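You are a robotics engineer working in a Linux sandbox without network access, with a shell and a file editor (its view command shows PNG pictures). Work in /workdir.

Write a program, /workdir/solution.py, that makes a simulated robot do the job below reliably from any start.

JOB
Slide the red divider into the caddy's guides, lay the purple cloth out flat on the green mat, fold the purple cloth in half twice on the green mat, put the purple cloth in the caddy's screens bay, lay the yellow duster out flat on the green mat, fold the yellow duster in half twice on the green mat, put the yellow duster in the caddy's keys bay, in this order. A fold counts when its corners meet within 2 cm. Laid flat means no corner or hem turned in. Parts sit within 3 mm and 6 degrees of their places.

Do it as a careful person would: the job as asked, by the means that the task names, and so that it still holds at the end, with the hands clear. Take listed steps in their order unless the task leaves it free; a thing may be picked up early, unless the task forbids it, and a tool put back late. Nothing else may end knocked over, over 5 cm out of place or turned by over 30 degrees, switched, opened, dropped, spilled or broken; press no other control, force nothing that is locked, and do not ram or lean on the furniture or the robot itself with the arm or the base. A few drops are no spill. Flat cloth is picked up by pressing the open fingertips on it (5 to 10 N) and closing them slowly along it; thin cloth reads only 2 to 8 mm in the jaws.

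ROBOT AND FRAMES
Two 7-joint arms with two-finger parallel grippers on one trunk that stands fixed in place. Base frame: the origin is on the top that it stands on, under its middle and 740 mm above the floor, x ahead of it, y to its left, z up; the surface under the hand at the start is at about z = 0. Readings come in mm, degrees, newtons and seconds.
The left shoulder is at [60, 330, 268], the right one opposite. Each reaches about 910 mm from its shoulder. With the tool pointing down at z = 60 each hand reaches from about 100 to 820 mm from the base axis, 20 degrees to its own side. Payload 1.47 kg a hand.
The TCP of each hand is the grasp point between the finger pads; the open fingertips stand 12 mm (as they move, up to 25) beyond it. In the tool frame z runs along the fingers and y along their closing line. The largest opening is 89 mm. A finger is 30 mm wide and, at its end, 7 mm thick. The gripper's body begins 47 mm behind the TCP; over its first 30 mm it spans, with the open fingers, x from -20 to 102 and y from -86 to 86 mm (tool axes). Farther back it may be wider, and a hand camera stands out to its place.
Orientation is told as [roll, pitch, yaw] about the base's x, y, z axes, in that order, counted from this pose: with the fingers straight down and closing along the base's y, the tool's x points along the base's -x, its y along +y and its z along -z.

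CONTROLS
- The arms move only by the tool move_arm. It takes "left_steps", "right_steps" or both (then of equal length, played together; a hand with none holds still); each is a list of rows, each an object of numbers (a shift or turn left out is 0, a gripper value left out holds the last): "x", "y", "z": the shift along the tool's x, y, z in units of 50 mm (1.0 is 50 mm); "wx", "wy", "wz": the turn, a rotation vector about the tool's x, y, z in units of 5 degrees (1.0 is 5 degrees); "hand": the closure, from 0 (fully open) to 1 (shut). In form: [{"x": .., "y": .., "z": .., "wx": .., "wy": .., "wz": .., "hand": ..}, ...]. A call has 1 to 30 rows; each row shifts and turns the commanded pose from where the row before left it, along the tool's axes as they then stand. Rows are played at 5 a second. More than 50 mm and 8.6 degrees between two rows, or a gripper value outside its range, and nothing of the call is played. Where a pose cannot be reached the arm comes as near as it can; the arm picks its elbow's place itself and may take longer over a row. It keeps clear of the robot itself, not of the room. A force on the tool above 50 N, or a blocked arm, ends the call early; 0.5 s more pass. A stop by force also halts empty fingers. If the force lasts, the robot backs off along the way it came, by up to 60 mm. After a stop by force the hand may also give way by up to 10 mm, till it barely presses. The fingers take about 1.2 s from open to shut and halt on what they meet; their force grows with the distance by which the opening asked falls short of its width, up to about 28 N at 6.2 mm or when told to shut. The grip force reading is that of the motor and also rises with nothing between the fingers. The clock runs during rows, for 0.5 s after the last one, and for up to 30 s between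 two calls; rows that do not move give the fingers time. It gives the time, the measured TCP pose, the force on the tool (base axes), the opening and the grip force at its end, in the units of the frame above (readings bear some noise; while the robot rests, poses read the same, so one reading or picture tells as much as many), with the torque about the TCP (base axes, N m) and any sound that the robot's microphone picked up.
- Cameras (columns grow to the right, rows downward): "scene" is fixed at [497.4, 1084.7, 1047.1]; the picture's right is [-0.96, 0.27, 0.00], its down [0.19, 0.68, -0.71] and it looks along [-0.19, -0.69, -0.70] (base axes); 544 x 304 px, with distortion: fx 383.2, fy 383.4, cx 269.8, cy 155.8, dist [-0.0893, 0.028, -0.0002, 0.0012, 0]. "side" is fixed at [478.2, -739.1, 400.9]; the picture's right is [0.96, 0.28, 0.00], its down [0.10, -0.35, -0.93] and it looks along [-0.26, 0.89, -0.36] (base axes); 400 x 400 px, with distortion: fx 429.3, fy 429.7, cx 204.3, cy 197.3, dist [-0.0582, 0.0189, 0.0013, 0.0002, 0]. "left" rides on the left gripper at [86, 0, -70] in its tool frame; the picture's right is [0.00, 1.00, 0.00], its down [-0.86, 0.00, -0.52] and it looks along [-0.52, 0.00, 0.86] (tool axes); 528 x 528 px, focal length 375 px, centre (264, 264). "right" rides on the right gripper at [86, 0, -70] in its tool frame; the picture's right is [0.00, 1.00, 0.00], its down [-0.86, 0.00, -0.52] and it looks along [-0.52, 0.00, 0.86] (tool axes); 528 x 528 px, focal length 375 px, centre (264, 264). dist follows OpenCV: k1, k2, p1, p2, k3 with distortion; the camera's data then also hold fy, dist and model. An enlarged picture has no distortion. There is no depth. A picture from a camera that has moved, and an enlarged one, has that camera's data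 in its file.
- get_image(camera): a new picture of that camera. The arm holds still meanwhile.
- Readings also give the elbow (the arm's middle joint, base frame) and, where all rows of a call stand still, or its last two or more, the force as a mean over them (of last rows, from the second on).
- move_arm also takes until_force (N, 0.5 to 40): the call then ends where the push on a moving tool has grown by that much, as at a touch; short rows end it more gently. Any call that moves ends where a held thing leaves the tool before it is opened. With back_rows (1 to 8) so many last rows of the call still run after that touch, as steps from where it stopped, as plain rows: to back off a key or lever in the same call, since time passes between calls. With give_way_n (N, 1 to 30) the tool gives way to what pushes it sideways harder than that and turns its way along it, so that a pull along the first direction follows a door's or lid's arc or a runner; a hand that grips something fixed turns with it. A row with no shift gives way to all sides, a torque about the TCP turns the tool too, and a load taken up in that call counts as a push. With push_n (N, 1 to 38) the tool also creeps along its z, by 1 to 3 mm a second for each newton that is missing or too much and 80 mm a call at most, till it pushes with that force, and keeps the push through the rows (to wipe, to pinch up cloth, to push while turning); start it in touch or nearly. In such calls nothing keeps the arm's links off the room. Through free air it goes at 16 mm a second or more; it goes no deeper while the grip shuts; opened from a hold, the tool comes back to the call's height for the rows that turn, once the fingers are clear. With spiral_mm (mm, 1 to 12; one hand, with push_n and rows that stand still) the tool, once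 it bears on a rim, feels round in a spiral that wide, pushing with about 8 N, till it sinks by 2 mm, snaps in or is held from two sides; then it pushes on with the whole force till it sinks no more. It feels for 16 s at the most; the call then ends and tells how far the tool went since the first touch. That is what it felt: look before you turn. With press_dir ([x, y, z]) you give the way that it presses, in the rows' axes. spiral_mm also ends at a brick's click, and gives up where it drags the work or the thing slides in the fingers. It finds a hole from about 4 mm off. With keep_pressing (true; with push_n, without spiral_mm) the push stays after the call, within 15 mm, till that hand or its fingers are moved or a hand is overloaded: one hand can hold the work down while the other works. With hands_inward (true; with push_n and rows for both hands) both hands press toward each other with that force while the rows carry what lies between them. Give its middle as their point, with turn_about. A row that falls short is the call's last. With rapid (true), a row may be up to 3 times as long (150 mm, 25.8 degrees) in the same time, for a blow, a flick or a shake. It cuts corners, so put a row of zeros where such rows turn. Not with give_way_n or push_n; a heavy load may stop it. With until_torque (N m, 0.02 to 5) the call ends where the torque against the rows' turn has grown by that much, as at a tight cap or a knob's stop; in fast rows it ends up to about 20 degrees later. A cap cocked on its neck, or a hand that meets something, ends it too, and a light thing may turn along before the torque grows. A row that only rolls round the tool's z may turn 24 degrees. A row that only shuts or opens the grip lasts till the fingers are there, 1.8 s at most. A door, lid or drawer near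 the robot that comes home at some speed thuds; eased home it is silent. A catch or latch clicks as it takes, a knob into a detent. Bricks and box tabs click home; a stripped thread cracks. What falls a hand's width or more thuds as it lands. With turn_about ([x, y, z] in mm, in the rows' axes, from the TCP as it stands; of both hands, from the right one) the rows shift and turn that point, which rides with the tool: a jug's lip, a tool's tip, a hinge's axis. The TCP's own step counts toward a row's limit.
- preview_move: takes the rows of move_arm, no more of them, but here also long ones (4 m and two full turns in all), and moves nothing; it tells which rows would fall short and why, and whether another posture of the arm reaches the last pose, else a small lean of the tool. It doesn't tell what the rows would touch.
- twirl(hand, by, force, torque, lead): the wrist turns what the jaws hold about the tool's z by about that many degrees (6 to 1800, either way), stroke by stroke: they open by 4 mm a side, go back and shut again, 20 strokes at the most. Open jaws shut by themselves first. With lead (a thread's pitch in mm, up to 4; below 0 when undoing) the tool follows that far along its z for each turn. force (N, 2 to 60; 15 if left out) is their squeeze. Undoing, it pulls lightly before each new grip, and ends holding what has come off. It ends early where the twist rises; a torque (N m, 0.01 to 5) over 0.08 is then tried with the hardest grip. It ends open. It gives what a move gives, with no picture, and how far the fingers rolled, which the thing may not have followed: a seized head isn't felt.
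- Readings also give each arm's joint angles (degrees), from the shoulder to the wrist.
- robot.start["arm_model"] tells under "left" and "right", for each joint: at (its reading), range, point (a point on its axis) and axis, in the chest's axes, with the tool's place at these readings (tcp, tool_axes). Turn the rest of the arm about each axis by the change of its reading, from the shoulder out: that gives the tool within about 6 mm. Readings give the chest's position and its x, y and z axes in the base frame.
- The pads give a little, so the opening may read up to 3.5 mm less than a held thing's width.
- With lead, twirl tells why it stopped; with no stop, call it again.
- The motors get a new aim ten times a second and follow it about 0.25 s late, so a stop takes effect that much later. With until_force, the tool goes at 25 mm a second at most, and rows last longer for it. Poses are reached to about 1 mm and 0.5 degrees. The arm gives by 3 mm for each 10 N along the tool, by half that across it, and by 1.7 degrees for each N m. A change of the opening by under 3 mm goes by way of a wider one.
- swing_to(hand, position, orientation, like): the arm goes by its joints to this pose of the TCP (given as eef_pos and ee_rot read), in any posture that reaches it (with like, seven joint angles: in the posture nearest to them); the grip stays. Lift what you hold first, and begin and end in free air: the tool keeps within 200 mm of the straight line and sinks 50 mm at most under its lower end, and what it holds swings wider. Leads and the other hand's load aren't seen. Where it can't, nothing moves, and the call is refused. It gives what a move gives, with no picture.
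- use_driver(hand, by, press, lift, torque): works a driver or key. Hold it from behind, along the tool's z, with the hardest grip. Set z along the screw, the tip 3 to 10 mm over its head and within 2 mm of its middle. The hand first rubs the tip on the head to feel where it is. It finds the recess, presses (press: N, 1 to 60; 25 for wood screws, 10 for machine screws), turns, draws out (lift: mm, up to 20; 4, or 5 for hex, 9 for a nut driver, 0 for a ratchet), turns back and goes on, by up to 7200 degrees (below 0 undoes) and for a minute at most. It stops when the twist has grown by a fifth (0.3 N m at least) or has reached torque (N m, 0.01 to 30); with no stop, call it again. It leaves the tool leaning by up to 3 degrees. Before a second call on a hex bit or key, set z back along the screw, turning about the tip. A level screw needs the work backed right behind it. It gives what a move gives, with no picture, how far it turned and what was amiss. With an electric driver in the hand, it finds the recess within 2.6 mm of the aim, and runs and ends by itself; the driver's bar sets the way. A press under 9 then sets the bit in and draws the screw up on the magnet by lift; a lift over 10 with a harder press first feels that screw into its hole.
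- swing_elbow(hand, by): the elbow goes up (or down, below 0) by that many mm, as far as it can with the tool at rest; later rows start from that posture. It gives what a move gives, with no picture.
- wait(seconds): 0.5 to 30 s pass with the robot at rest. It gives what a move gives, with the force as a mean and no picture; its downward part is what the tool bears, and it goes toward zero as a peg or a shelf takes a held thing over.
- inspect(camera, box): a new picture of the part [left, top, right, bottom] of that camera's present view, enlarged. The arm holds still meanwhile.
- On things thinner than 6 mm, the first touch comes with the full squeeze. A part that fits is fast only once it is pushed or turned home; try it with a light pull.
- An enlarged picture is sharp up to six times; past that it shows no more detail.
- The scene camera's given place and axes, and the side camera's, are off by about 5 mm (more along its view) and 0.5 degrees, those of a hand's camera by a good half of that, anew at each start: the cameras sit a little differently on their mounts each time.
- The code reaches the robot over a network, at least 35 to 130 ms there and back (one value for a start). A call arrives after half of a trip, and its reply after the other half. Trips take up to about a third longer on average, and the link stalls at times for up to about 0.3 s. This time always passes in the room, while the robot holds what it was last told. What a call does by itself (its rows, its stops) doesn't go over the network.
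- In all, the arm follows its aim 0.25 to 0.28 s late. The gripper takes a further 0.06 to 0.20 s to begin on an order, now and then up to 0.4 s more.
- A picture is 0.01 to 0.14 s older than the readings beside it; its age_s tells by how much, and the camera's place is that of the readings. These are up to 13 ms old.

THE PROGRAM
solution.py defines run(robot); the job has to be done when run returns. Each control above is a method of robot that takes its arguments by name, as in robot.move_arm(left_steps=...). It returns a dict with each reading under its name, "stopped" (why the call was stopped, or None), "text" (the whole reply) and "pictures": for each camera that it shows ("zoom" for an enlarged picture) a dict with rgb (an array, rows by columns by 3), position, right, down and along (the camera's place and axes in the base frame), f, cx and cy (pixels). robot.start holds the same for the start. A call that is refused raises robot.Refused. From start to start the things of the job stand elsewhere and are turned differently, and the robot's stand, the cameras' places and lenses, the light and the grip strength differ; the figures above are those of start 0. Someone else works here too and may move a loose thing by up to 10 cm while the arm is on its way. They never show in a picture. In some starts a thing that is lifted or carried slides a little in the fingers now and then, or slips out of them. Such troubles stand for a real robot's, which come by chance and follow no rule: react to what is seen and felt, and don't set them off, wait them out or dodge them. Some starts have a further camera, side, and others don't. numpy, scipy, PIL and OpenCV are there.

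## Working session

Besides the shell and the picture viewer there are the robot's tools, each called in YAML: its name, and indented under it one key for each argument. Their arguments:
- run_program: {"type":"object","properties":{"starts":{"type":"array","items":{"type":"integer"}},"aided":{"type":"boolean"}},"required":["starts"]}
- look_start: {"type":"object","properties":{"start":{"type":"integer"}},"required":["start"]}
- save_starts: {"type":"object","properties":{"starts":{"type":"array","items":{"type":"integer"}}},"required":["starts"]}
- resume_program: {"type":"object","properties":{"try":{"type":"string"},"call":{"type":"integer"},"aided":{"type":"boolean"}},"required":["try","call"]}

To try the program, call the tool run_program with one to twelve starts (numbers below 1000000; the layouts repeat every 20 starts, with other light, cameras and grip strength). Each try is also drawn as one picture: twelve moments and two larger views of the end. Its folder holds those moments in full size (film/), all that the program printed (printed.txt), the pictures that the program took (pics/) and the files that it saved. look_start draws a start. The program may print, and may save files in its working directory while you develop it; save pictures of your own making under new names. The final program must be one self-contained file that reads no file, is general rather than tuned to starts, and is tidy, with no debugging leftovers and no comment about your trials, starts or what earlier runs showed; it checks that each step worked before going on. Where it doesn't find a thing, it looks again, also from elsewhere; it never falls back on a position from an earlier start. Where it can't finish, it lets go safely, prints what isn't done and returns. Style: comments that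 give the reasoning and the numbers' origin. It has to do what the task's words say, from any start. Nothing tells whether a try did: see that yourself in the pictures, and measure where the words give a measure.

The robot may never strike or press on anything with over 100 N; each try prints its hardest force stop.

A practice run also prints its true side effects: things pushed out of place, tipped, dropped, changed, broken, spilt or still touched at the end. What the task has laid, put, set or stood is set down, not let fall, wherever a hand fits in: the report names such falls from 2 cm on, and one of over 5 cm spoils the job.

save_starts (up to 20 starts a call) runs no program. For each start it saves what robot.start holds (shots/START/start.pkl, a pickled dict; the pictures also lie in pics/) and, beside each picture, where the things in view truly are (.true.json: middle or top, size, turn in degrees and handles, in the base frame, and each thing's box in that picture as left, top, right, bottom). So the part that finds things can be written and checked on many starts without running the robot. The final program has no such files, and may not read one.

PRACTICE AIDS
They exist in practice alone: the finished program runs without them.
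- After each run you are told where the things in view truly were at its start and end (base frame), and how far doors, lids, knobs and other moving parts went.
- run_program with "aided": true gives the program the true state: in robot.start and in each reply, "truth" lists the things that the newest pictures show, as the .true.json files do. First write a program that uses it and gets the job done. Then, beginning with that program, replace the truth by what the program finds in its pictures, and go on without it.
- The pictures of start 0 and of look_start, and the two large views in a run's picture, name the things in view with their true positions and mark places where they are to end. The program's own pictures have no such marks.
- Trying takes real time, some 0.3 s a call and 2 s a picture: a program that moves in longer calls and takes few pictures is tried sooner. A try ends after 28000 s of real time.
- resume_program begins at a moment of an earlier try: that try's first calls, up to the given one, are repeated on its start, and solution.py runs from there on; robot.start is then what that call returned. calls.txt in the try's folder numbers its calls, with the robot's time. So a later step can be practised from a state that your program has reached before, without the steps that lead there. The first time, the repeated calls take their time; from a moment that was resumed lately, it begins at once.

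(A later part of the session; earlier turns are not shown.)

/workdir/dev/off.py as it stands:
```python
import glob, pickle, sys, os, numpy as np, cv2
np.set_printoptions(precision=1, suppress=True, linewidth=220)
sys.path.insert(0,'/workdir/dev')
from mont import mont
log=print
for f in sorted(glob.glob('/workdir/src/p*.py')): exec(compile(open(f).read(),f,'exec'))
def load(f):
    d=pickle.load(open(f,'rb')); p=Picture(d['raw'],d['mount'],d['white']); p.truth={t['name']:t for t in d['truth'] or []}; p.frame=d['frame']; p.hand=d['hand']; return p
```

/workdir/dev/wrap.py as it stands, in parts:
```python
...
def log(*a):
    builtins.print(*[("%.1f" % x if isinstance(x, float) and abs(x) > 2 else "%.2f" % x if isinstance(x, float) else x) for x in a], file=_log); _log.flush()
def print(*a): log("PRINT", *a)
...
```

run_program:
  starts: [0,1,2,3,4,5,6,7,8,9,10,11]
  aided: true

```text
start 0: the program ran to its end; ended at 266 s after 114 calls; force stops 0; side effects: none; picture: runs/062_start0/film.png
truly, at the start (base frame, mm): red divider middle [303.0, -27.0, 34.0], turned -1.0 degrees; purple cloth middle [249.0, 497.0, 20.0], its own corners [[263.0, 506.0, 1.0], [242.0, 410.0, 1.0], [243.0, 420.0, 2.0], [193.0, 580.0, 1.0]], 21% lying open; green mat top [320.0, 190.0, 2.0], turned 90.0 degrees; caddy's screens bay top [240.0, -165.0, 4.0], turned -90.0 degrees; yellow duster middle [456.0, 494.0, 20.0], its own corners [[497.0, 484.0, 1.0], [463.0, 382.0, 1.0], [393.0, 466.0, 38.0], [493.0, 584.0, 1.0]], 28% lying open; caddy's keys bay top [420.0, -165.0, 4.0], turned -90.0 degrees; divider stand middle [303.0, -27.0, 11.0], turned -1.0 degrees; cleaning caddy middle [330.0, -165.0, 23.0], turned -90.0 degrees
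truly, at the end (base frame, mm): red divider middle [303.0, -27.0, 34.0], turned -1.0 degrees; purple cloth middle [249.0, 497.0, 20.0], its own corners [[263.0, 506.0, 1.0], [242.0, 410.0, 1.0], [243.0, 420.0, 2.0], [193.0, 580.0, 1.0]], 21% lying open; green mat top [320.0, 190.0, 2.0], turned 90.0 degrees; caddy's screens bay top [240.0, -165.0, 4.0], turned -90.0 degrees; yellow duster middle [385.0, 191.0, 4.0], its own corners [[326.0, 319.0, 14.0], [326.0, 314.0, 3.0], [327.0, 66.0, 4.0], [324.0, 63.0, 9.0]], 50% lying open; caddy's keys bay top [420.0, -165.0, 4.0], turned -90.0 degrees; cleaning caddy middle [330.0, -165.0, 23.0], turned -90.0 degrees; divider stand middle [303.0, -27.0, 11.0], turned -1.0 degrees; lead plug middle [260.0, -408.0, 7.0], turned 0.0 degrees; lead plug middle [296.0, -428.0, 7.0], turned 0.0 degrees; lead plug middle [188.0, -398.0, 7.0], turned 0.0 degrees; lead plug middle [224.0, -448.0, 7.0], turned 0.0 degrees

start 1: the program ran to its end; ended at 303 s after 128 calls; force stops 0; side effects: none; picture: runs/062_start1/film.png
truly, at the start (base frame, mm): red divider middle [203.0, -25.0, 34.0], turned -8.0 degrees; purple cloth middle [248.0, 497.0, 20.0], its own corners [[263.0, 506.0, 1.0], [242.0, 410.0, 1.0], [242.0, 420.0, 2.0], [193.0, 580.0, 1.0]], 21% lying open; green mat top [320.0, 190.0, 2.0], turned 90.0 degrees; caddy's screens bay top [240.0, -165.0, 4.0], turned -90.0 degrees; yellow duster middle [456.0, 494.0, 20.0], its own corners [[497.0, 484.0, 1.0], [463.0, 382.0, 1.0], [393.0, 466.0, 38.0], [493.0, 584.0, 1.0]], 28% lying open; caddy's keys bay top [420.0, -165.0, 4.0], turned -90.0 degrees; divider stand middle [203.0, -25.0, 11.0], turned -8.0 degrees; cleaning caddy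 middle [330.0, -165.0, 23.0], turned -90.0 degrees
truly, at the end (base frame, mm): red divider middle [203.0, -25.0, 34.0], turned -8.0 degrees; purple cloth middle [248.0, 497.0, 20.0], its own corners [[263.0, 506.0, 1.0], [242.0, 410.0, 1.0], [242.0, 420.0, 2.0], [193.0, 580.0, 1.0]], 21% lying open; green mat top [320.0, 190.0, 2.0], turned 90.0 degrees; caddy's screens bay top [240.0, -165.0, 4.0], turned -90.0 degrees; yellow duster middle [346.0, 161.0, 3.0], its own corners [[472.0, 287.0, 3.0], [220.0, 272.0, 3.0], [224.0, 36.0, 3.0], [473.0, 40.0, 3.0]], 96% lying open; caddy's keys bay top [420.0, -165.0, 4.0], turned -90.0 degrees; cleaning caddy middle [330.0, -165.0, 23.0], turned -90.0 degrees; divider stand middle [203.0, -25.0, 11.0], turned -8.0 degrees

start 2: the program ran to its end; ended at 261 s after 110 calls; force stops 0; side effects: none; picture: runs/062_start2/film.png
truly, at the start (base frame, mm): red divider middle [270.0, -32.0, 34.0], turned -4.0 degrees; purple cloth middle [249.0, 497.0, 20.0], its own corners [[263.0, 506.0, 1.0], [242.0, 410.0, 1.0], [243.0, 420.0, 2.0], [193.0, 580.0, 1.0]], 21% lying open; green mat top [320.0, 190.0, 2.0], turned 90.0 degrees; caddy's screens bay top [240.0, -165.0, 4.0], turned -90.0 degrees; yellow duster middle [456.0, 494.0, 20.0], its own corners [[497.0, 484.0, 1.0], [463.0, 382.0, 1.0], [393.0, 466.0, 38.0], [493.0, 584.0, 1.0]], 28% lying open; caddy's keys bay top [420.0, -165.0, 4.0], turned -90.0 degrees; divider stand middle [270.0, -32.0, 11.0], turned -4.0 degrees; cleaning caddy middle [330.0, -165.0, 23.0], turned -90.0 degrees
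truly, at the end (base frame, mm): red divider middle [270.0, -32.0, 34.0], turned -4.0 degrees; purple cloth middle [249.0, 497.0, 20.0], its own corners [[263.0, 506.0, 1.0], [242.0, 410.0, 1.0], [243.0, 420.0, 2.0], [193.0, 580.0, 1.0]], 21% lying open; green mat top [320.0, 190.0, 2.0], turned 90.0 degrees; caddy's screens bay top [240.0, -165.0, 4.0], turned -90.0 degrees; yellow duster middle [382.0, 185.0, 4.0], its own corners [[325.0, 316.0, 12.0], [323.0, 308.0, 3.0], [324.0, 54.0, 3.0], [325.0, 59.0, 7.0]], 49% lying open; caddy's keys bay top [420.0, -165.0, 4.0], turned -90.0 degrees; cleaning caddy middle [330.0, -165.0, 23.0], turned -90.0 degrees; divider stand middle [270.0, -32.0, 11.0], turned -4.0 degrees; lead plug middle [260.0, -408.0, 7.0], turned 0.0 degrees; lead plug middle [296.0, -428.0, 7.0], turned 0.0 degrees; lead plug middle [188.0, -398.0, 7.0], turned 0.0 degrees; lead plug middle [224.0, -448.0, 7.0], turned 0.0 degrees

start 3: the program ran to its end; ended at 263 s after 108 calls; force stops 0; side effects: none; picture: runs/062_start3/film.png
truly, at the start (base frame, mm): red divider middle [307.0, -29.0, 34.0], turned 1.0 degrees; purple cloth middle [248.0, 497.0, 20.0], its own corners [[263.0, 506.0, 1.0], [242.0, 410.0, 1.0], [242.0, 420.0, 2.0], [193.0, 580.0, 1.0]], 21% lying open; green mat top [320.0, 190.0, 2.0], turned 90.0 degrees; caddy's screens bay top [240.0, -165.0, 4.0], turned -90.0 degrees; yellow duster middle [456.0, 494.0, 20.0], its own corners [[497.0, 484.0, 1.0], [463.0, 382.0, 1.0], [393.0, 466.0, 38.0], [493.0, 584.0, 1.0]], 28% lying open; caddy's keys bay top [420.0, -165.0, 4.0], turned -90.0 degrees; divider stand middle [307.0, -29.0, 11.0], turned 1.0 degrees; cleaning caddy middle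 [330.0, -165.0, 23.0], turned -90.0 degrees
truly, at the end (base frame, mm): red divider middle [307.0, -29.0, 34.0], turned 1.0 degrees; purple cloth middle [248.0, 497.0, 20.0], its own corners [[263.0, 506.0, 1.0], [242.0, 410.0, 1.0], [242.0, 420.0, 2.0], [193.0, 580.0, 1.0]], 21% lying open; green mat top [320.0, 190.0, 2.0], turned 90.0 degrees; caddy's screens bay top [240.0, -165.0, 4.0], turned -90.0 degrees; yellow duster middle [324.0, 143.0, 4.0], its own corners [[198.0, 12.0, 3.0], [201.0, 265.0, 15.0], [445.0, 273.0, 3.0], [452.0, 21.0, 11.0]], 97% lying open; caddy's keys bay top [420.0, -165.0, 4.0], turned -90.0 degrees; divider stand middle [307.0, -29.0, 11.0], turned 1.0 degrees; cleaning caddy middle [330.0, -165.0, 23.0], turned -90.0 degrees; lead plug middle [260.0, -408.0, 7.0], turned 0.0 degrees; lead plug middle [296.0, -428.0, 7.0], turned 0.0 degrees; lead plug middle [188.0, -398.0, 7.0], turned 0.0 degrees; lead plug middle [224.0, -448.0, 7.0], turned 0.0 degrees

start 4: the program ran to its end; ended at 366 s after 147 calls; force stops 0; side effects: none; picture: runs/062_start4/film.png
truly, at the start (base frame, mm): red divider middle [227.0, -31.0, 34.0], turned 3.0 degrees; purple cloth middle [249.0, 497.0, 20.0], its own corners [[263.0, 506.0, 1.0], [242.0, 410.0, 1.0], [243.0, 420.0, 2.0], [193.0, 580.0, 1.0]], 21% lying open; green mat top [320.0, 190.0, 2.0], turned 90.0 degrees; caddy's screens bay top [240.0, -165.0, 4.0], turned -90.0 degrees; yellow duster middle [456.0, 494.0, 20.0], its own corners [[497.0, 484.0, 1.0], [463.0, 382.0, 1.0], [393.0, 466.0, 38.0], [493.0, 584.0, 1.0]], 28% lying open; caddy's keys bay top [420.0, -165.0, 4.0], turned -90.0 degrees; divider stand middle [227.0, -31.0,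 11.0], turned 3.0 degrees; cleaning caddy middle [330.0, -165.0, 23.0], turned -90.0 degrees
truly, at the end (base frame, mm): red divider middle [227.0, -31.0, 34.0], turned 3.0 degrees; purple cloth middle [249.0, 497.0, 20.0], its own corners [[263.0, 506.0, 1.0], [242.0, 410.0, 1.0], [243.0, 420.0, 2.0], [193.0, 580.0, 1.0]], 21% lying open; green mat top [320.0, 190.0, 2.0], turned 90.0 degrees; caddy's screens bay top [240.0, -165.0, 4.0], turned -90.0 degrees; yellow duster middle [384.0, 188.0, 4.0], its own corners [[326.0, 314.0, 3.0], [326.0, 63.0, 3.0], [326.0, 58.0, 11.0], [325.0, 314.0, 8.0]], 50% lying open; caddy's keys bay top [420.0, -165.0, 4.0], turned -90.0 degrees; cleaning caddy middle [330.0, -165.0, 23.0], turned -90.0 degrees; divider stand middle [227.0, -31.0, 11.0], turned 3.0 degrees; lead plug middle [260.0, -408.0, 7.0], turned 0.0 degrees; lead plug middle [296.0, -428.0, 7.0], turned 0.0 degrees; lead plug middle [188.0, -398.0, 7.0], turned 0.0 degrees; lead plug middle [224.0, -448.0, 7.0], turned 0.0 degrees

start 5: the program ran to its end; ended at 248 s after 102 calls; force stops 0; side effects: none; picture: runs/062_start5/film.png
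truly, at the start (base frame, mm): red divider middle [286.0, -30.0, 34.0], turned -1.0 degrees; purple cloth middle [248.0, 497.0, 20.0], its own corners [[263.0, 506.0, 1.0], [242.0, 410.0, 1.0], [242.0, 420.0, 2.0], [193.0, 580.0, 1.0]], 21% lying open; green mat top [320.0, 190.0, 2.0], turned 90.0 degrees; caddy's screens bay top [240.0, -165.0, 4.0], turned -90.0 degrees; yellow duster middle [456.0, 494.0, 20.0], its own corners [[497.0, 484.0, 1.0], [463.0, 382.0, 1.0], [393.0, 466.0, 38.0], [493.0, 584.0, 1.0]], 28% lying open; caddy's keys bay top [420.0, -165.0, 4.0], turned -90.0 degrees; divider stand middle [286.0, -30.0, 11.0], turned -1.0 degrees; cleaning caddy middle [330.0, -165.0, 23.0], turned -90.0 degrees
truly, at the end (base frame, mm): red divider middle [286.0, -30.0, 34.0], turned -1.0 degrees; purple cloth middle [248.0, 497.0, 20.0], its own corners [[263.0, 506.0, 1.0], [242.0, 410.0, 1.0], [242.0, 420.0, 2.0], [193.0, 580.0, 1.0]], 21% lying open; green mat top [320.0, 190.0, 2.0], turned 90.0 degrees; caddy's screens bay top [240.0, -165.0, 4.0], turned -90.0 degrees; yellow duster middle [386.0, 191.0, 5.0], its own corners [[344.0, 327.0, 10.0], [315.0, 302.0, 3.0], [339.0, 57.0, 12.0], [325.0, 71.0, 12.0]], 53% lying open; caddy's keys bay top [420.0, -165.0, 4.0], turned -90.0 degrees; cleaning caddy middle [330.0, -165.0, 23.0], turned -90.0 degrees; divider stand middle [286.0, -30.0, 11.0], turned -1.0 degrees; lead plug middle [260.0, -408.0, 7.0], turned 0.0 degrees; lead plug middle [296.0, -428.0, 7.0], turned 0.0 degrees; lead plug middle [188.0, -398.0, 7.0], turned 0.0 degrees; lead plug middle [224.0, -448.0, 7.0], turned 0.0 degrees

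start 6: the program ran to its end; ended at 232 s after 98 calls; force stops 0; side effects: none; picture: runs/062_start6/film.png
truly, at the start (base frame, mm): red divider middle [260.0, -25.0, 34.0], turned -7.0 degrees; purple cloth middle [249.0, 497.0, 20.0], its own corners [[263.0, 506.0, 1.0], [242.0, 410.0, 1.0], [243.0, 420.0, 2.0], [193.0, 580.0, 1.0]], 21% lying open; green mat top [320.0, 190.0, 2.0], turned 90.0 degrees; caddy's screens bay top [240.0, -165.0, 4.0], turned -90.0 degrees; yellow duster middle [456.0, 494.0, 20.0], its own corners [[497.0, 484.0, 1.0], [463.0, 382.0, 1.0], [393.0, 466.0, 38.0], [493.0, 584.0, 1.0]], 28% lying open; caddy's keys bay top [420.0, -165.0, 4.0], turned -90.0 degrees; divider stand middle [260.0, -25.0, 11.0], turned -7.0 degrees; cleaning caddy middle [330.0, -165.0, 23.0], turned -90.0 degrees
truly, at the end (base frame, mm): red divider middle [260.0, -25.0, 34.0], turned -7.0 degrees; purple cloth middle [249.0, 497.0, 20.0], its own corners [[263.0, 506.0, 1.0], [242.0, 410.0, 1.0], [243.0, 420.0, 2.0], [193.0, 580.0, 1.0]], 21% lying open; green mat top [320.0, 190.0, 2.0], turned 90.0 degrees; caddy's screens bay top [240.0, -165.0, 4.0], turned -90.0 degrees; yellow duster middle [380.0, 193.0, 5.0], its own corners [[323.0, 317.0, 14.0], [324.0, 322.0, 3.0], [313.0, 74.0, 13.0], [327.0, 69.0, 7.0]], 51% lying open; caddy's keys bay top [420.0, -165.0, 4.0], turned -90.0 degrees; cleaning caddy middle [330.0, -165.0, 23.0], turned -90.0 degrees; divider stand middle [260.0, -25.0, 11.0], turned -7.0 degrees; lead plug middle [260.0, -408.0, 7.0], turned 0.0 degrees; lead plug middle [296.0, -428.0, 7.0], turned 0.0 degrees; lead plug middle [188.0, -398.0, 7.0], turned 0.0 degrees; lead plug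 middle [224.0, -448.0, 7.0], turned 0.0 degrees

start 7: the program ran to its end; ended at 260 s after 116 calls; force stops 0; side effects: none; picture: runs/062_start7/film.png
truly, at the start (base frame, mm): red divider middle [314.0, -27.0, 34.0], turned -2.0 degrees; purple cloth middle [248.0, 497.0, 20.0], its own corners [[263.0, 506.0, 1.0], [242.0, 410.0, 1.0], [242.0, 420.0, 2.0], [193.0, 580.0, 1.0]], 21% lying open; green mat top [320.0, 190.0, 2.0], turned 90.0 degrees; caddy's screens bay top [240.0, -165.0, 4.0], turned -90.0 degrees; yellow duster middle [456.0, 494.0, 20.0], its own corners [[497.0, 484.0, 1.0], [463.0, 382.0, 1.0], [393.0, 466.0, 38.0], [493.0, 584.0, 1.0]], 28% lying open; caddy's keys bay top [420.0, -165.0, 4.0], turned -90.0 degrees; divider stand middle [314.0, -27.0, 11.0], turned -2.0 degrees; cleaning caddy middle [330.0, -165.0, 23.0], turned -90.0 degrees
truly, at the end (base frame, mm): red divider middle [314.0, -27.0, 34.0], turned -2.0 degrees; purple cloth middle [248.0, 497.0, 20.0], its own corners [[263.0, 506.0, 1.0], [242.0, 410.0, 1.0], [242.0, 420.0, 2.0], [193.0, 580.0, 1.0]], 21% lying open; green mat top [320.0, 190.0, 2.0], turned 90.0 degrees; caddy's screens bay top [240.0, -165.0, 4.0], turned -90.0 degrees; yellow duster middle [386.0, 188.0, 4.0], its own corners [[326.0, 310.0, 24.0], [327.0, 309.0, 6.0], [329.0, 57.0, 9.0], [328.0, 58.0, 10.0]], 50% lying open; caddy's keys bay top [420.0, -165.0, 4.0], turned -90.0 degrees; cleaning caddy middle [330.0, -165.0, 23.0], turned -90.0 degrees; divider stand middle [314.0, -27.0, 11.0], turned -2.0 degrees; lead plug middle [260.0, -408.0, 7.0], turned 0.0 degrees; lead plug middle [296.0, -428.0, 7.0], turned 0.0 degrees; lead plug middle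 [188.0, -398.0, 7.0], turned 0.0 degrees; lead plug middle [224.0, -448.0, 7.0], turned 0.0 degrees

start 8: the program ran to its end; ended at 325 s after 137 calls; force stops 0; side effects: none; picture: runs/062_start8/film.png
truly, at the start (base frame, mm): red divider middle [296.0, -26.0, 34.0], turned -5.0 degrees; purple cloth middle [249.0, 497.0, 20.0], its own corners [[263.0, 506.0, 1.0], [242.0, 410.0, 1.0], [243.0, 420.0, 2.0], [193.0, 580.0, 1.0]], 21% lying open; green mat top [320.0, 190.0, 2.0], turned 90.0 degrees; caddy's screens bay top [240.0, -165.0, 4.0], turned -90.0 degrees; yellow duster middle [456.0, 494.0, 20.0], its own corners [[497.0, 484.0, 1.0], [463.0, 382.0, 1.0], [393.0, 466.0, 38.0], [493.0, 584.0, 1.0]], 28% lying open; caddy's keys bay top [420.0, -165.0, 4.0], turned -90.0 degrees; divider stand middle [296.0, -26.0, 11.0], turned -5.0 degrees; cleaning caddy middle [330.0, -165.0, 23.0], turned -90.0 degrees
truly, at the end (base frame, mm): red divider middle [296.0, -26.0, 34.0], turned -5.0 degrees; purple cloth middle [358.0, 171.0, 5.0], its own corners [[480.0, 49.0, 13.0], [230.0, 50.0, 11.0], [243.0, 298.0, 15.0], [462.0, 255.0, 11.0]], 91% lying open; green mat top [320.0, 190.0, 2.0], turned 90.0 degrees; caddy's screens bay top [240.0, -165.0, 4.0], turned -90.0 degrees; yellow duster middle [456.0, 494.0, 20.0], its own corners [[497.0, 484.0, 1.0], [463.0, 382.0, 1.0], [393.0, 466.0, 38.0], [493.0, 584.0, 1.0]], 28% lying open; caddy's keys bay top [420.0, -165.0, 4.0], turned -90.0 degrees; divider stand middle [296.0, -26.0, 11.0], turned -5.0 degrees; cleaning caddy middle [330.0, -165.0, 23.0], turned -90.0 degrees

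start 9: the program ran to its end; ended at 271 s after 114 calls; force stops 0; side effects: none; picture: runs/062_start9/film.png
truly, at the start (base frame, mm): red divider middle [292.0, -31.0, 34.0], turned 5.0 degrees; purple cloth middle [249.0, 497.0, 20.0], its own corners [[263.0, 506.0, 1.0], [242.0, 410.0, 1.0], [243.0, 420.0, 2.0], [193.0, 580.0, 1.0]], 21% lying open; green mat top [320.0, 190.0, 2.0], turned 90.0 degrees; caddy's screens bay top [240.0, -165.0, 4.0], turned -90.0 degrees; yellow duster middle [456.0, 494.0, 20.0], its own corners [[497.0, 484.0, 1.0], [463.0, 382.0, 1.0], [393.0, 466.0, 38.0], [493.0, 584.0, 1.0]], 28% lying open; caddy's keys bay top [420.0, -165.0, 4.0], turned -90.0 degrees; divider stand middle [292.0, -31.0, 11.0], turned 5.0 degrees; cleaning caddy middle [330.0, -165.0, 23.0], turned -90.0 degrees
truly, at the end (base frame, mm): red divider middle [292.0, -31.0, 34.0], turned 5.0 degrees; purple cloth middle [347.0, 163.0, 3.0], its own corners [[472.0, 35.0, 13.0], [221.0, 35.0, 3.0], [221.0, 284.0, 17.0], [473.0, 290.0, 3.0]], 98% lying open; green mat top [320.0, 190.0, 2.0], turned 90.0 degrees; caddy's screens bay top [240.0, -165.0, 4.0], turned -90.0 degrees; yellow duster middle [456.0, 494.0, 20.0], its own corners [[497.0, 484.0, 1.0], [463.0, 382.0, 1.0], [393.0, 466.0, 38.0], [493.0, 584.0, 1.0]], 28% lying open; caddy's keys bay top [420.0, -165.0, 4.0], turned -90.0 degrees; divider stand middle [292.0, -31.0, 11.0], turned 5.0 degrees; cleaning caddy middle [330.0, -165.0, 23.0], turned -90.0 degrees

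start 10: the program ran to its end; ended at 350 s after 137 calls; force stops 0; side effects: none; picture: runs/062_start10/film.png
truly, at the start (base frame, mm): red divider middle [285.0, -29.0, 34.0], turned -6.0 degrees; purple cloth middle [248.0, 497.0, 20.0], its own corners [[263.0, 506.0, 1.0], [242.0, 410.0, 1.0], [242.0, 420.0, 2.0], [193.0, 580.0, 1.0]], 21% lying open; green mat top [320.0, 190.0, 2.0], turned 90.0 degrees; caddy's screens bay top [240.0, -165.0, 4.0], turned -90.0 degrees; yellow duster middle [456.0, 494.0, 20.0], its own corners [[497.0, 484.0, 1.0], [463.0, 382.0, 1.0], [393.0, 466.0, 38.0], [493.0, 584.0, 1.0]], 28% lying open; caddy's keys bay top [420.0, -165.0, 4.0], turned -90.0 degrees; divider stand middle [285.0, -29.0, 11.0], turned -6.0 degrees; cleaning caddy middle [330.0, -165.0, 23.0], turned -90.0 degrees
truly, at the end (base frame, mm): red divider middle [285.0, -29.0, 34.0], turned -6.0 degrees; purple cloth middle [363.0, 166.0, 7.0], its own corners [[472.0, 66.0, 7.0], [269.0, 48.0, 3.0], [257.0, 290.0, 12.0], [468.0, 251.0, 11.0]], 82% lying open; green mat top [320.0, 190.0, 2.0], turned 90.0 degrees; caddy's screens bay top [240.0, -165.0, 4.0], turned -90.0 degrees; yellow duster middle [456.0, 494.0, 20.0], its own corners [[497.0, 484.0, 1.0], [463.0, 382.0, 1.0], [393.0, 466.0, 38.0], [493.0, 584.0, 1.0]], 28% lying open; caddy's keys bay top [420.0, -165.0, 4.0], turned -90.0 degrees; divider stand middle [285.0, -29.0, 11.0], turned -6.0 degrees; cleaning caddy middle [330.0, -165.0, 23.0], turned -90.0 degrees

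start 11: the program ran to its end; ended at 229 s after 89 calls; force stops 0; side effects: none; picture: runs/062_start11/film.png
truly, at the start (base frame, mm): red divider middle [230.0, -26.0, 34.0], turned -6.0 degrees; purple cloth middle [249.0, 497.0, 20.0], its own corners [[263.0, 506.0, 1.0], [242.0, 410.0, 1.0], [243.0, 420.0, 2.0], [193.0, 580.0, 1.0]], 21% lying open; green mat top [320.0, 190.0, 2.0], turned 90.0 degrees; caddy's screens bay top [240.0, -165.0, 4.0], turned -90.0 degrees; yellow duster middle [456.0, 494.0, 20.0], its own corners [[497.0, 484.0, 1.0], [463.0, 382.0, 1.0], [393.0, 466.0, 38.0], [493.0, 584.0, 1.0]], 28% lying open; divider stand middle [230.0, -26.0, 11.0], turned -6.0 degrees; cleaning caddy middle [330.0, -165.0, 23.0], turned -90.0 degrees
truly, at the end (base frame, mm): red divider middle [230.0, -26.0, 34.0], turned -6.0 degrees; purple cloth middle [353.0, 156.0, 4.0], its own corners [[219.0, 274.0, 3.0], [253.0, 21.0, 9.0], [473.0, 37.0, 3.0], [470.0, 283.0, 13.0]], 93% lying open; green mat top [320.0, 190.0, 2.0], turned 90.0 degrees; caddy's screens bay top [240.0, -165.0, 4.0], turned -90.0 degrees; yellow duster middle [456.0, 494.0, 20.0], its own corners [[497.0, 484.0, 1.0], [463.0, 382.0, 1.0], [393.0, 466.0, 38.0], [493.0, 584.0, 1.0]], 28% lying open; caddy's keys bay top [420.0, -165.0, 4.0], turned -90.0 degrees; cleaning caddy middle [330.0, -165.0, 23.0], turned -90.0 degrees; divider stand middle [230.0, -26.0, 11.0], turned -6.0 degrees; lead plug middle [260.0, -408.0, 7.0], turned 0.0 degrees; lead plug middle [296.0, -428.0, 7.0], turned 0.0 degrees; lead plug middle [188.0, -398.0, 7.0], turned 0.0 degrees; lead plug middle [224.0, -448.0, 7.0], turned 0.0 degrees
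```

```bash
cd /workdir; python3 dev/stages.py 0.45 10 runs/062_start{1,3,4,5,8,9,10,11}; for n in 5 0; do grep -E "GRIP1|^AT|FLAT" -B1 runs/062_start$n/log.txt | grep -E "TRUTH|GRIP1|SHAPE" | cut -c1-170; done
```

```text
SHAPE k085 cover 0.99 corners [[211, 305], [211, 56], [462, 50], [470, 297]] sides [249.  250.7 247.2 259.3] missing [5.6 0.9 4.8 2.8] crooked [3.6 0.8 0.5 2.7]
GRIP1 [340.3 278.9] [336.7  74.8]
   TRUTH k091 [[244, 310, 9], [465, 289, 14], [444, 46, 3], [225, 53, 4]] open 0.87 top 27.0
   TRUTH k093 [[317, 307, 52], [349, 285, 18], [331, 44, 41], [326, 55, 31]] open 0.11 top 158.0
   TRUTH k096 [[269, 325, 50], [300, 301, 19], [277, 59, 41], [273, 72, 31]] open 0.09 top 158.0
   TRUTH k098 [[344, 327, 9], [315, 302, 3], [339, 57, 12], [326, 71, 12]] open 0.52 top 21.0
SHAPE k097 cover 1.01 corners [[207, 52], [461, 51], [466, 300], [207, 302]] sides [253.3 249.  258.7 250.3] missing [0.5 1.8 4.6 3.4] crooked [1.3 1.8 2.8 2.1]
GRIP1 [336.  279.1] [334.2  73.5]
   TRUTH k103 [[224, 307, 6], [451, 294, 14], [446, 50, 4], [223, 49, 5]] open 0.88 top 24.0
   TRUTH k105 [[324, 303, 29], [352, 292, 31], [338, 50, 35], [324, 49, 33]] open 0.11 top 158.0
   TRUTH k108 [[271, 318, 30], [304, 307, 33], [290, 66, 33], [273, 64, 30]] open 0.08 top 157.0
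   TRUTH k110 [[326, 319, 14], [326, 314, 3], [327, 66, 5], [325, 63, 10]] open 0.49 top 21.0
```

View /workdir/tmp/m.png

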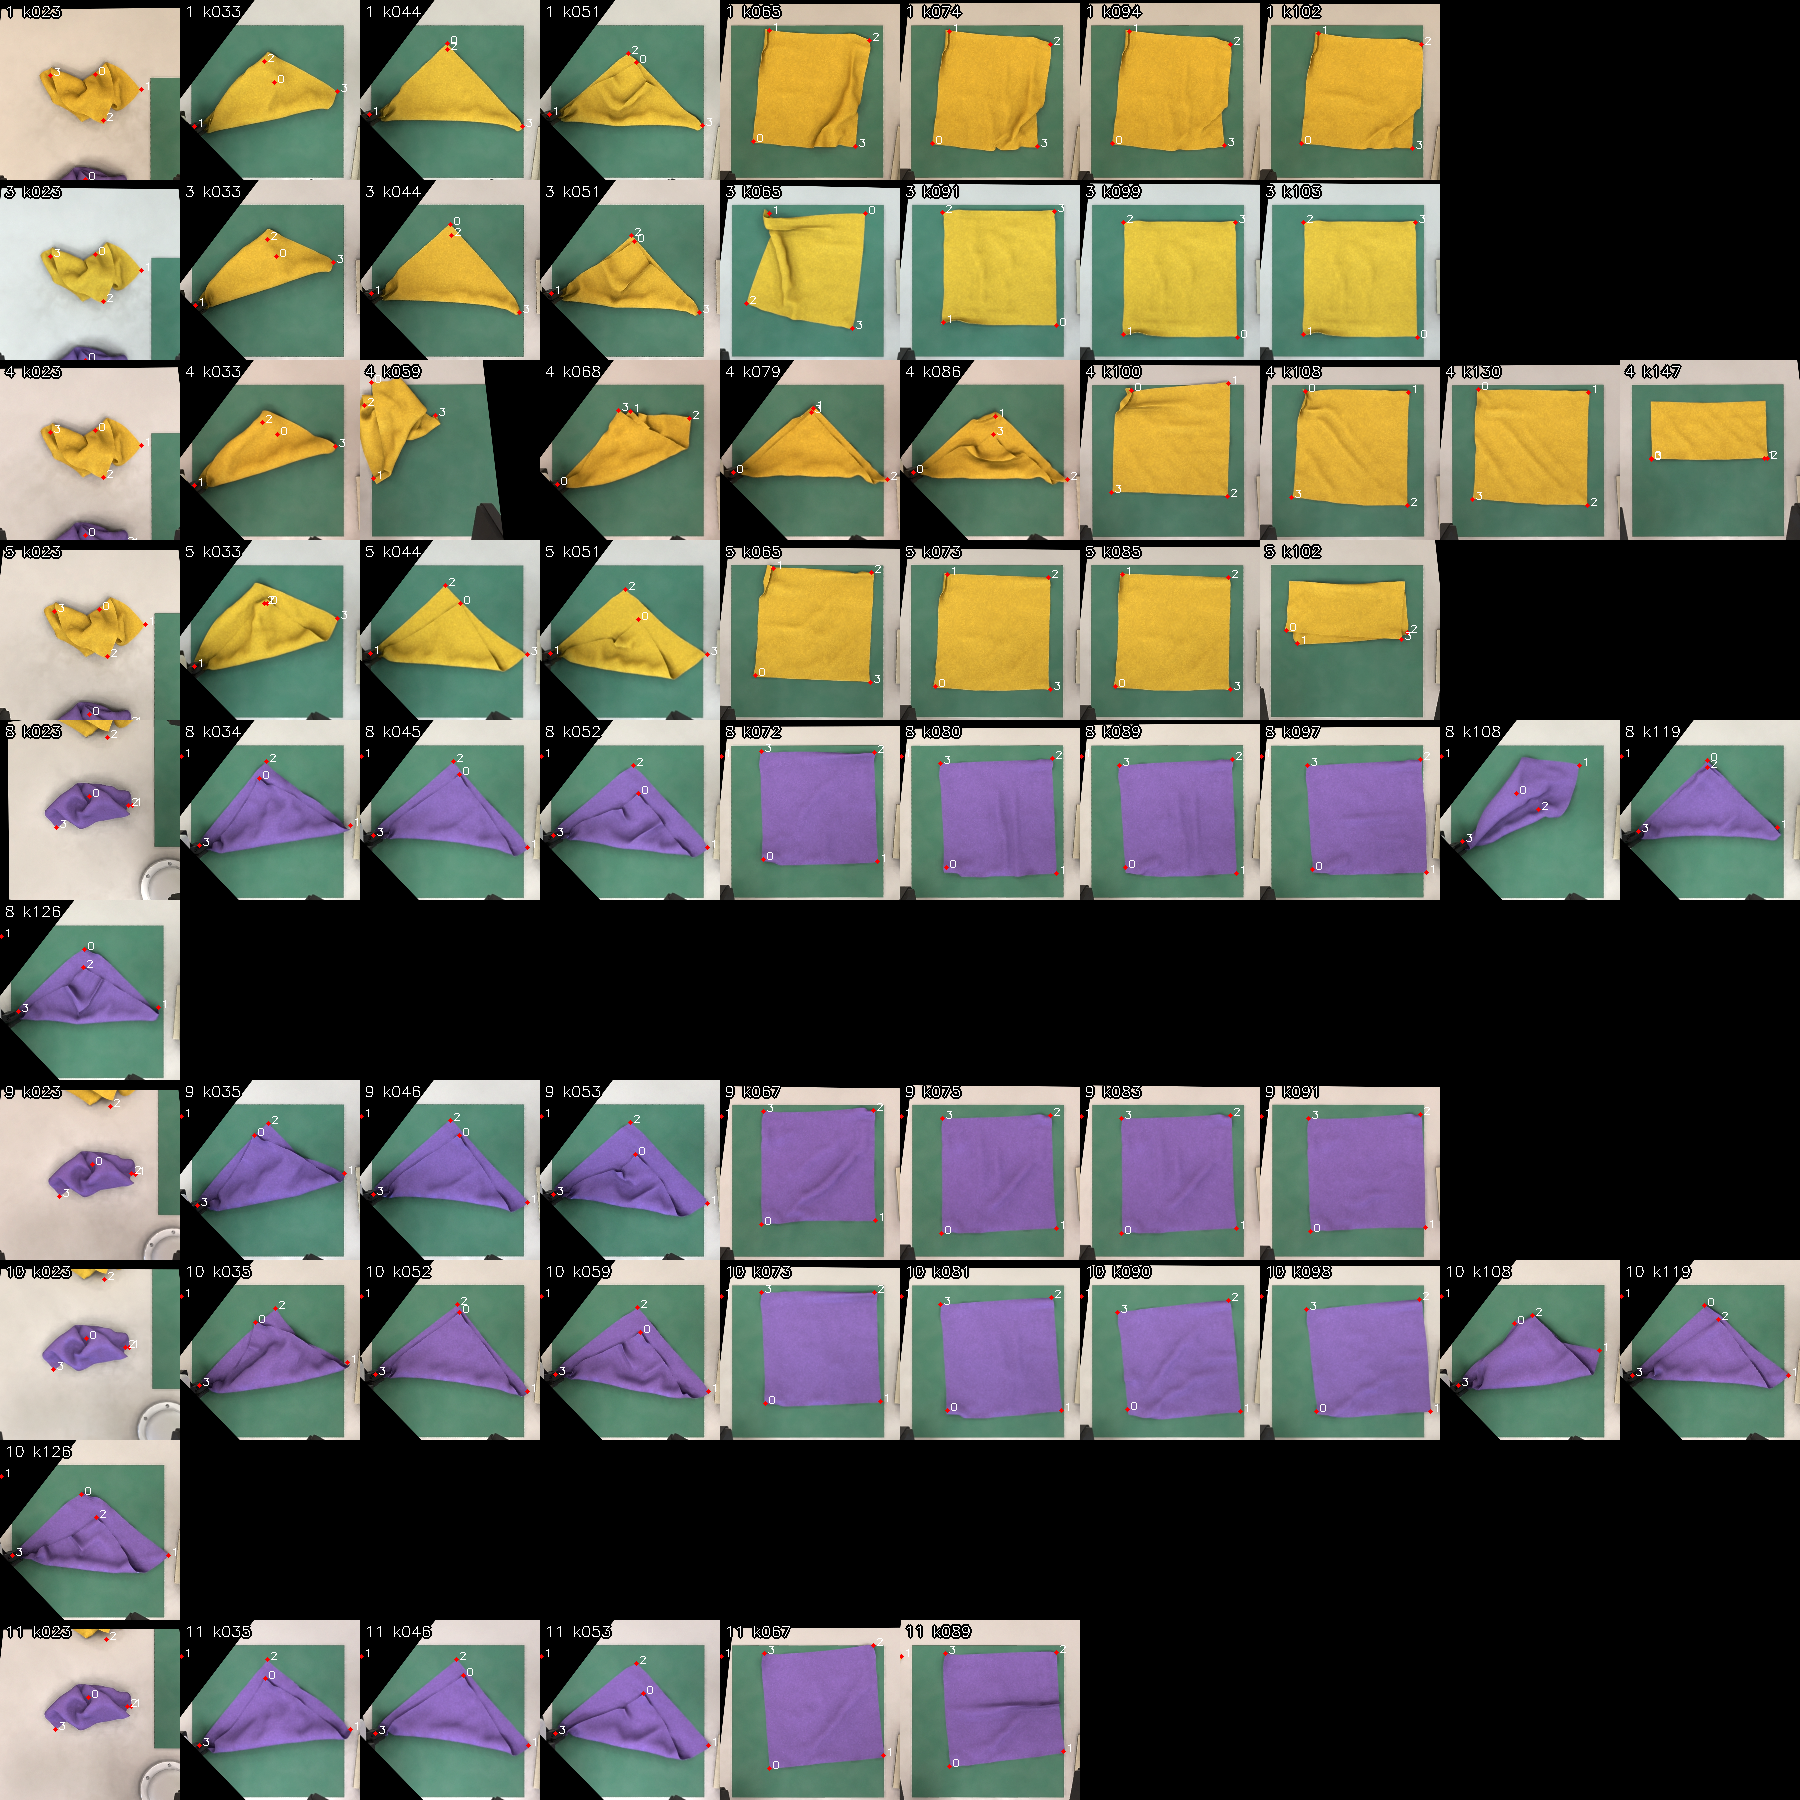

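```bash
cd /workdir && cat > dev/f1.py <<'E'
import re,glob,sys
import numpy as np
for d in sorted(glob.glob('/workdir/runs/%s_*'%sys.argv[1]),key=lambda d:int(d.split('start')[1])):
    c=None;out=''
    for l in open(d+'/log.txt'):
        if l.startswith('OPT'): out+=l.strip()[3:]+': '
        if 'TRUTH' in l and '[[' in l: c=np.array(eval(re.search(r"\[\[.*\]\]",l).group(0)))
        if l.startswith('GRIP1'):
            m=c.mean(0); o=[int(np.argmax((c-m)[:,:2]@v)) for v in ((-1,1),(1,1),(-1,-1),(1,-1))]; c0=c[o]; on=1
        if l.startswith('TAKE'): tk=re.sub(r"[{}':a-zA-Z\n]","",l)
        if l.startswith('AT A'): out+=' pinch%s dx %s'%(tk,(c[o]-c0)[:,0])
        if l.startswith('AT B'): out+=' hang z %s'%c[o][:,2]
        if l.startswith('FOLD1'): out+=' F1 %s %s'%(c[o][0]-c[o][1],c[o][2]-c[o][3])
    print(d.split('start')[1],out)
E
python3 dev/f1.py 062; sed -n '/GRIP1/,/TAKE/p' runs/062_start5/log.txt | cut -c1-260;  grep -h "SHAPE.*cover [01].[09]" runs/062_start{8,9,10,3}/log.txt | sed -E 's/corners.*sides//' | cut -c1-150
```

```text
0  40:  pinch 32  2.2,  2.3 dx [ 13 -15  14 -17] hang z [29 31 33 35] F1 [ 0  5 11] [-3 -3  5]
1  44: 
2  34:  pinch 26  2.0,  1.8 dx [  9 -15   9 -21] hang z [31 33 32 35] F1 [2 8 9] [1 5 4]
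3  21: 
4  40:  pinch 32  1.9,  1.8 dx [ 13 -11  13 -15] hang z [32 36 31 36] F1 [-1  0  5] [ 0 -5  8]
5  44:  pinch 36  2.1,  2.0 dx [ 25  -4  13 -18] hang z [52 18 31 41] F1 [29 25  7] [-14  14   0]
6  34:  pinch 26  1.9,  0.9 dx [  9 -17  18 -11] hang z [31 33 33 25] F1 [-1 -5 11] [14 -5 -6]
7  21:  pinch 21  2.3,  2.1 dx [ 13 -13  10 -14] hang z [34 34 31 37] F1 [-1  1 18] [-1  1  1]
8  40: 
9  44: 
10  34: 
11  21:  F1 [-251   -9  -10] [-220  -16    6]
GRIP1 [340.3 278.9] [336.7  74.8]
  mv#86 21 t=210.7 T=384 l [340.1 278.4  41.8 -91.6  -0.1  -0.2] e[-0.2 -0.5 -1.2] F[0.4 0.3 0. ] o43.6 r [ 336.9   73.3   43.6 -271.1    0.2    0.1] e[ 0.2 -1.5  0.6] F[-0.1  0.4  0.5] o44.0   
  mv#87 3 t=211.9 T=385 l [340.1 277.9  31.4 -91.7  -0.1  -0.2] e[-0.2 -1.  -0.6] F[ 0.   0.7 -0.2] o43.6 r [ 337.    72.9   32.5 -271.     0.2    0.1] e[ 0.3 -1.9  0.5] F[-0.3 -0.2  0.8] o44.0   
  mv#88 12 t=216.2 T=395 l [340.8 278.3  28.5 -91.6  -0.   -0.2] e[ 0.5 -0.6 -3.5] F[-2.1  0.1  7.8] o17.7 r [ 337.    75.1   28.4 -271.3   -0.1    0. ] e[ 0.3  0.3 -3.6] F[-1.  -1.6  7.3] o18.8 {'push_n': 8}  
  mv#89 5 t=224.0 T=413 l [340.3 278.   27.9 -91.6  -0.2  -0.3] e[ 0.  -0.9 -0.6] F[-0.3  0.   5.9] o2.1 r [ 339.2   74.7   27.9 -271.2   -0.    -0.3] e[ 2.5 -0.1 -0.5] F[-0.   0.1  6.1] o2.0 {'push_n': 6}  
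  mv#90 3 t=225.2 T=417 l [340.  278.   37.7 -91.6  -0.1  -0.3] e[-0.3 -0.9 -2.2] F[-0.4 -0.2 -0.8] o2.1 r [ 336.5   73.8   36.  -271.2    0.3   -0.1] e[-0.2 -1.  -3.9] F[-0.3 -0.1  0.4] o2.0   
TAKE 36 {'left': 2.1, 'right': 2.0}
SHAPE k072 cover 0.99  [252.3 243.1 253.5 254.9] missing [10.   2.6  1.6  3.7] crooked [1.8 1.  2.7 2.3]
SHAPE k080 cover 0.99  [254.9 246.2 255.3 249.2] missing [ 1.3 11.4  3.7  1.2] crooked [2.8 4.  0.8 1.3]
SHAPE k089 cover 0.98  [245.5 256.6 251.1 250.4] missing [10.2  4.6  1.6  1.6] crooked [5.7 0.8 1.4 2.6]
SHAPE k097 cover 0.99  [256.1 249.9 257.3 244.7] missing [7.6 4.8 2.  1.9] crooked [3.5 2.  1.3 1.7]
SHAPE k067 cover 0.97  [249.3 247.6 251.2 240.2] missing [1.1 1.6 5.3 3.5] crooked [4.8 1.5 2.9 1.1]
SHAPE k075 cover 0.98  [256.1 250.  251.1 242.8] missing [1.9 5.1 0.4 2.4] crooked [1.  1.5 1.7 2.3]
SHAPE k083 cover 0.99  [256.1 250.  251.1 243. ] missing [0.7 5.2 0.4 2.2] crooked [0.9 1.7 1.6 2.3]
SHAPE k091 cover 1.00  [257.5 249.  256.5 245.9] missing [2.7 2.3 4.6 3.5] crooked [2.  1.9 2.2 1.1]
SHAPE k073 cover 1.00  [251.9 245.2 255.2 258.3] missing [8.3 0.9 1.6 3.4] crooked [2.5 1.6 3.  2.6]
SHAPE k081 cover 1.01  [259.1 251.7 254.5 249.1] missing [ 0.7 15.   1.1  4. ] crooked [2.3 5.7 1.2 1. ]
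SHAPE k090 cover 0.97  [248.6 249.6 252.  246.9] missing [16.9  0.8  5.9  1. ] crooked [7.1 1.5 1.1 2.5]
SHAPE k098 cover 0.99  [252.  249.3 260.6 244.7] missing [12.1  1.3  7.   2.1] crooked [4.7 2.8 0.9 1.6]
SHAPE k091 cover 0.99  [254.2 244.9 251.4 251.3] missing [1.6 1.1 4.8 0.6] crooked [1.1 1.  1.7 7.4]
SHAPE k099 cover 1.00  [257.1 245.8 253.9 252. ] missing [3.2 0.8 2.9 0.8] crooked [0.9 1.5 1.3 7.5]
SHAPE k103 cover 1.00  [256.7 245.6 253.8 252. ] missing [3.2 1.1 2.9 0.9] crooked [1.  1.5 1.2 7.2]
```

```bash
cd /workdir && cat > dev/f2.py <<'E'
import re,glob,sys
import numpy as np
R=[]
for run in sys.argv[1:]:
  for d in sorted(glob.glob('/workdir/runs/%s_*'%run),key=lambda d:int(d.split('start')[1])):
    c=None;st=0
    for l in open(d+'/log.txt'):
        if 'TRUTH' in l and '[[' in l: c=np.array(eval(re.search(r"\[\[.*\]\]",l).group(0)),float)
        if l.startswith('FLAT'):
            m=c.mean(0); o=[int(np.argmax((c-m)[:,:2]@v)) for v in ((-1,1),(1,1),(-1,-1),(1,-1))]; c0=c[o]; st=1; nt=0
        if st==1 and 'push_n' in l:
            g=[np.array(x.split(),float) for x in re.findall(r" [lr] \[([^\]]*)\]",l)]; F=[np.array(x.split(),float) for x in re.findall(r" F\[([^\]]*)\]",l)]; st=2
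        if st==2 and l.startswith('TAKE'):
            nt+=1
            if nt==1: tk=re.findall(r": ([\d.]+)",l)
        if st==2 and l.startswith('FOLD1'):
            st=0
            if len(g)<2 or nt>1: continue
            for k in (0,1):
                a,b=c0[2*k][:2],c0[2*k+1][:2]; u=(b-a)/np.linalg.norm(b-a); e=c[o][2*k]-c[o][2*k+1]
                R.append((e[0],"%s.%s%s len%d off%+.1f lean%+.1f Fx%+.1f g%s dx%+d dy%+d"%(run,d.split('start')[1],'LR'[k],np.linalg.norm(b-a),(g[k][:2]-(a+b)/2)@u,g[k][4],F[k][0],tk[k],e[0],e[1]),(g[k][:2]-(a+b)/2)@u))
R.sort()
for r in R:
    if abs(r[0])>8: print(r[1])
good=[r[2] for r in R if abs(r[0])<=8]; print(len(good),np.round(sorted(good)))
E
python3 dev/f2.py 049 050 051 054 062
```

```text
051.10R len241 off+0.0 lean-0.2 Fx-1.6 g2.1 dx-21 dy+10
062.5R len250 off+0.3 lean-0.1 Fx-1.0 g2.0 dx-14 dy+14
051.15R len244 off-3.5 lean+0.1 Fx-1.8 g2.1 dx-9 dy-15
051.12R len241 off+0.6 lean-0.2 Fx-1.9 g1.9 dx+9 dy+0
051.14R len239 off-3.6 lean-0.3 Fx-1.2 g2.4 dx+10 dy+8
051.11R len246 off-2.1 lean+0.0 Fx-0.2 g2.4 dx+11 dy-2
051.9R len250 off-6.5 lean-0.3 Fx-1.2 g2.0 dx+11 dy+6
051.10L len240 off+6.9 lean-0.1 Fx-1.5 g2.1 dx+13 dy+8
051.18R len239 off-2.1 lean-0.2 Fx-1.3 g2.1 dx+13 dy+1
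051.12R len238 off-0.7 lean+0.1 Fx+0.1 g2.3 dx+14 dy+6
062.6R len253 off-3.9 lean-0.2 Fx-1.3 g0.9 dx+14 dy-5
051.8R len238 off-5.7 lean+0.2 Fx-0.7 g2.0 dx+16 dy+8
051.13L len238 off+1.9 lean-0.2 Fx-1.4 g2.2 dx+17 dy-30
054.8R len245 off-2.4 lean-0.2 Fx-1.8 g2.3 dx+26 dy-17
062.5L len250 off-1.9 lean-0.0 Fx-2.1 g2.1 dx+29 dy+25
45 [-4. -4. -3. -3. -3. -3. -2. -2. -2. -2. -2. -2. -1. -1. -1. -1. -1. -1.
 -1. -1. -0. -0.  0.  0.  0.  0.  1.  1.  1.  1.  1.  1.  2.  2.  2.  2.
  2.  3.  3.  3.  3.  3.  3.  6.  6.]
```

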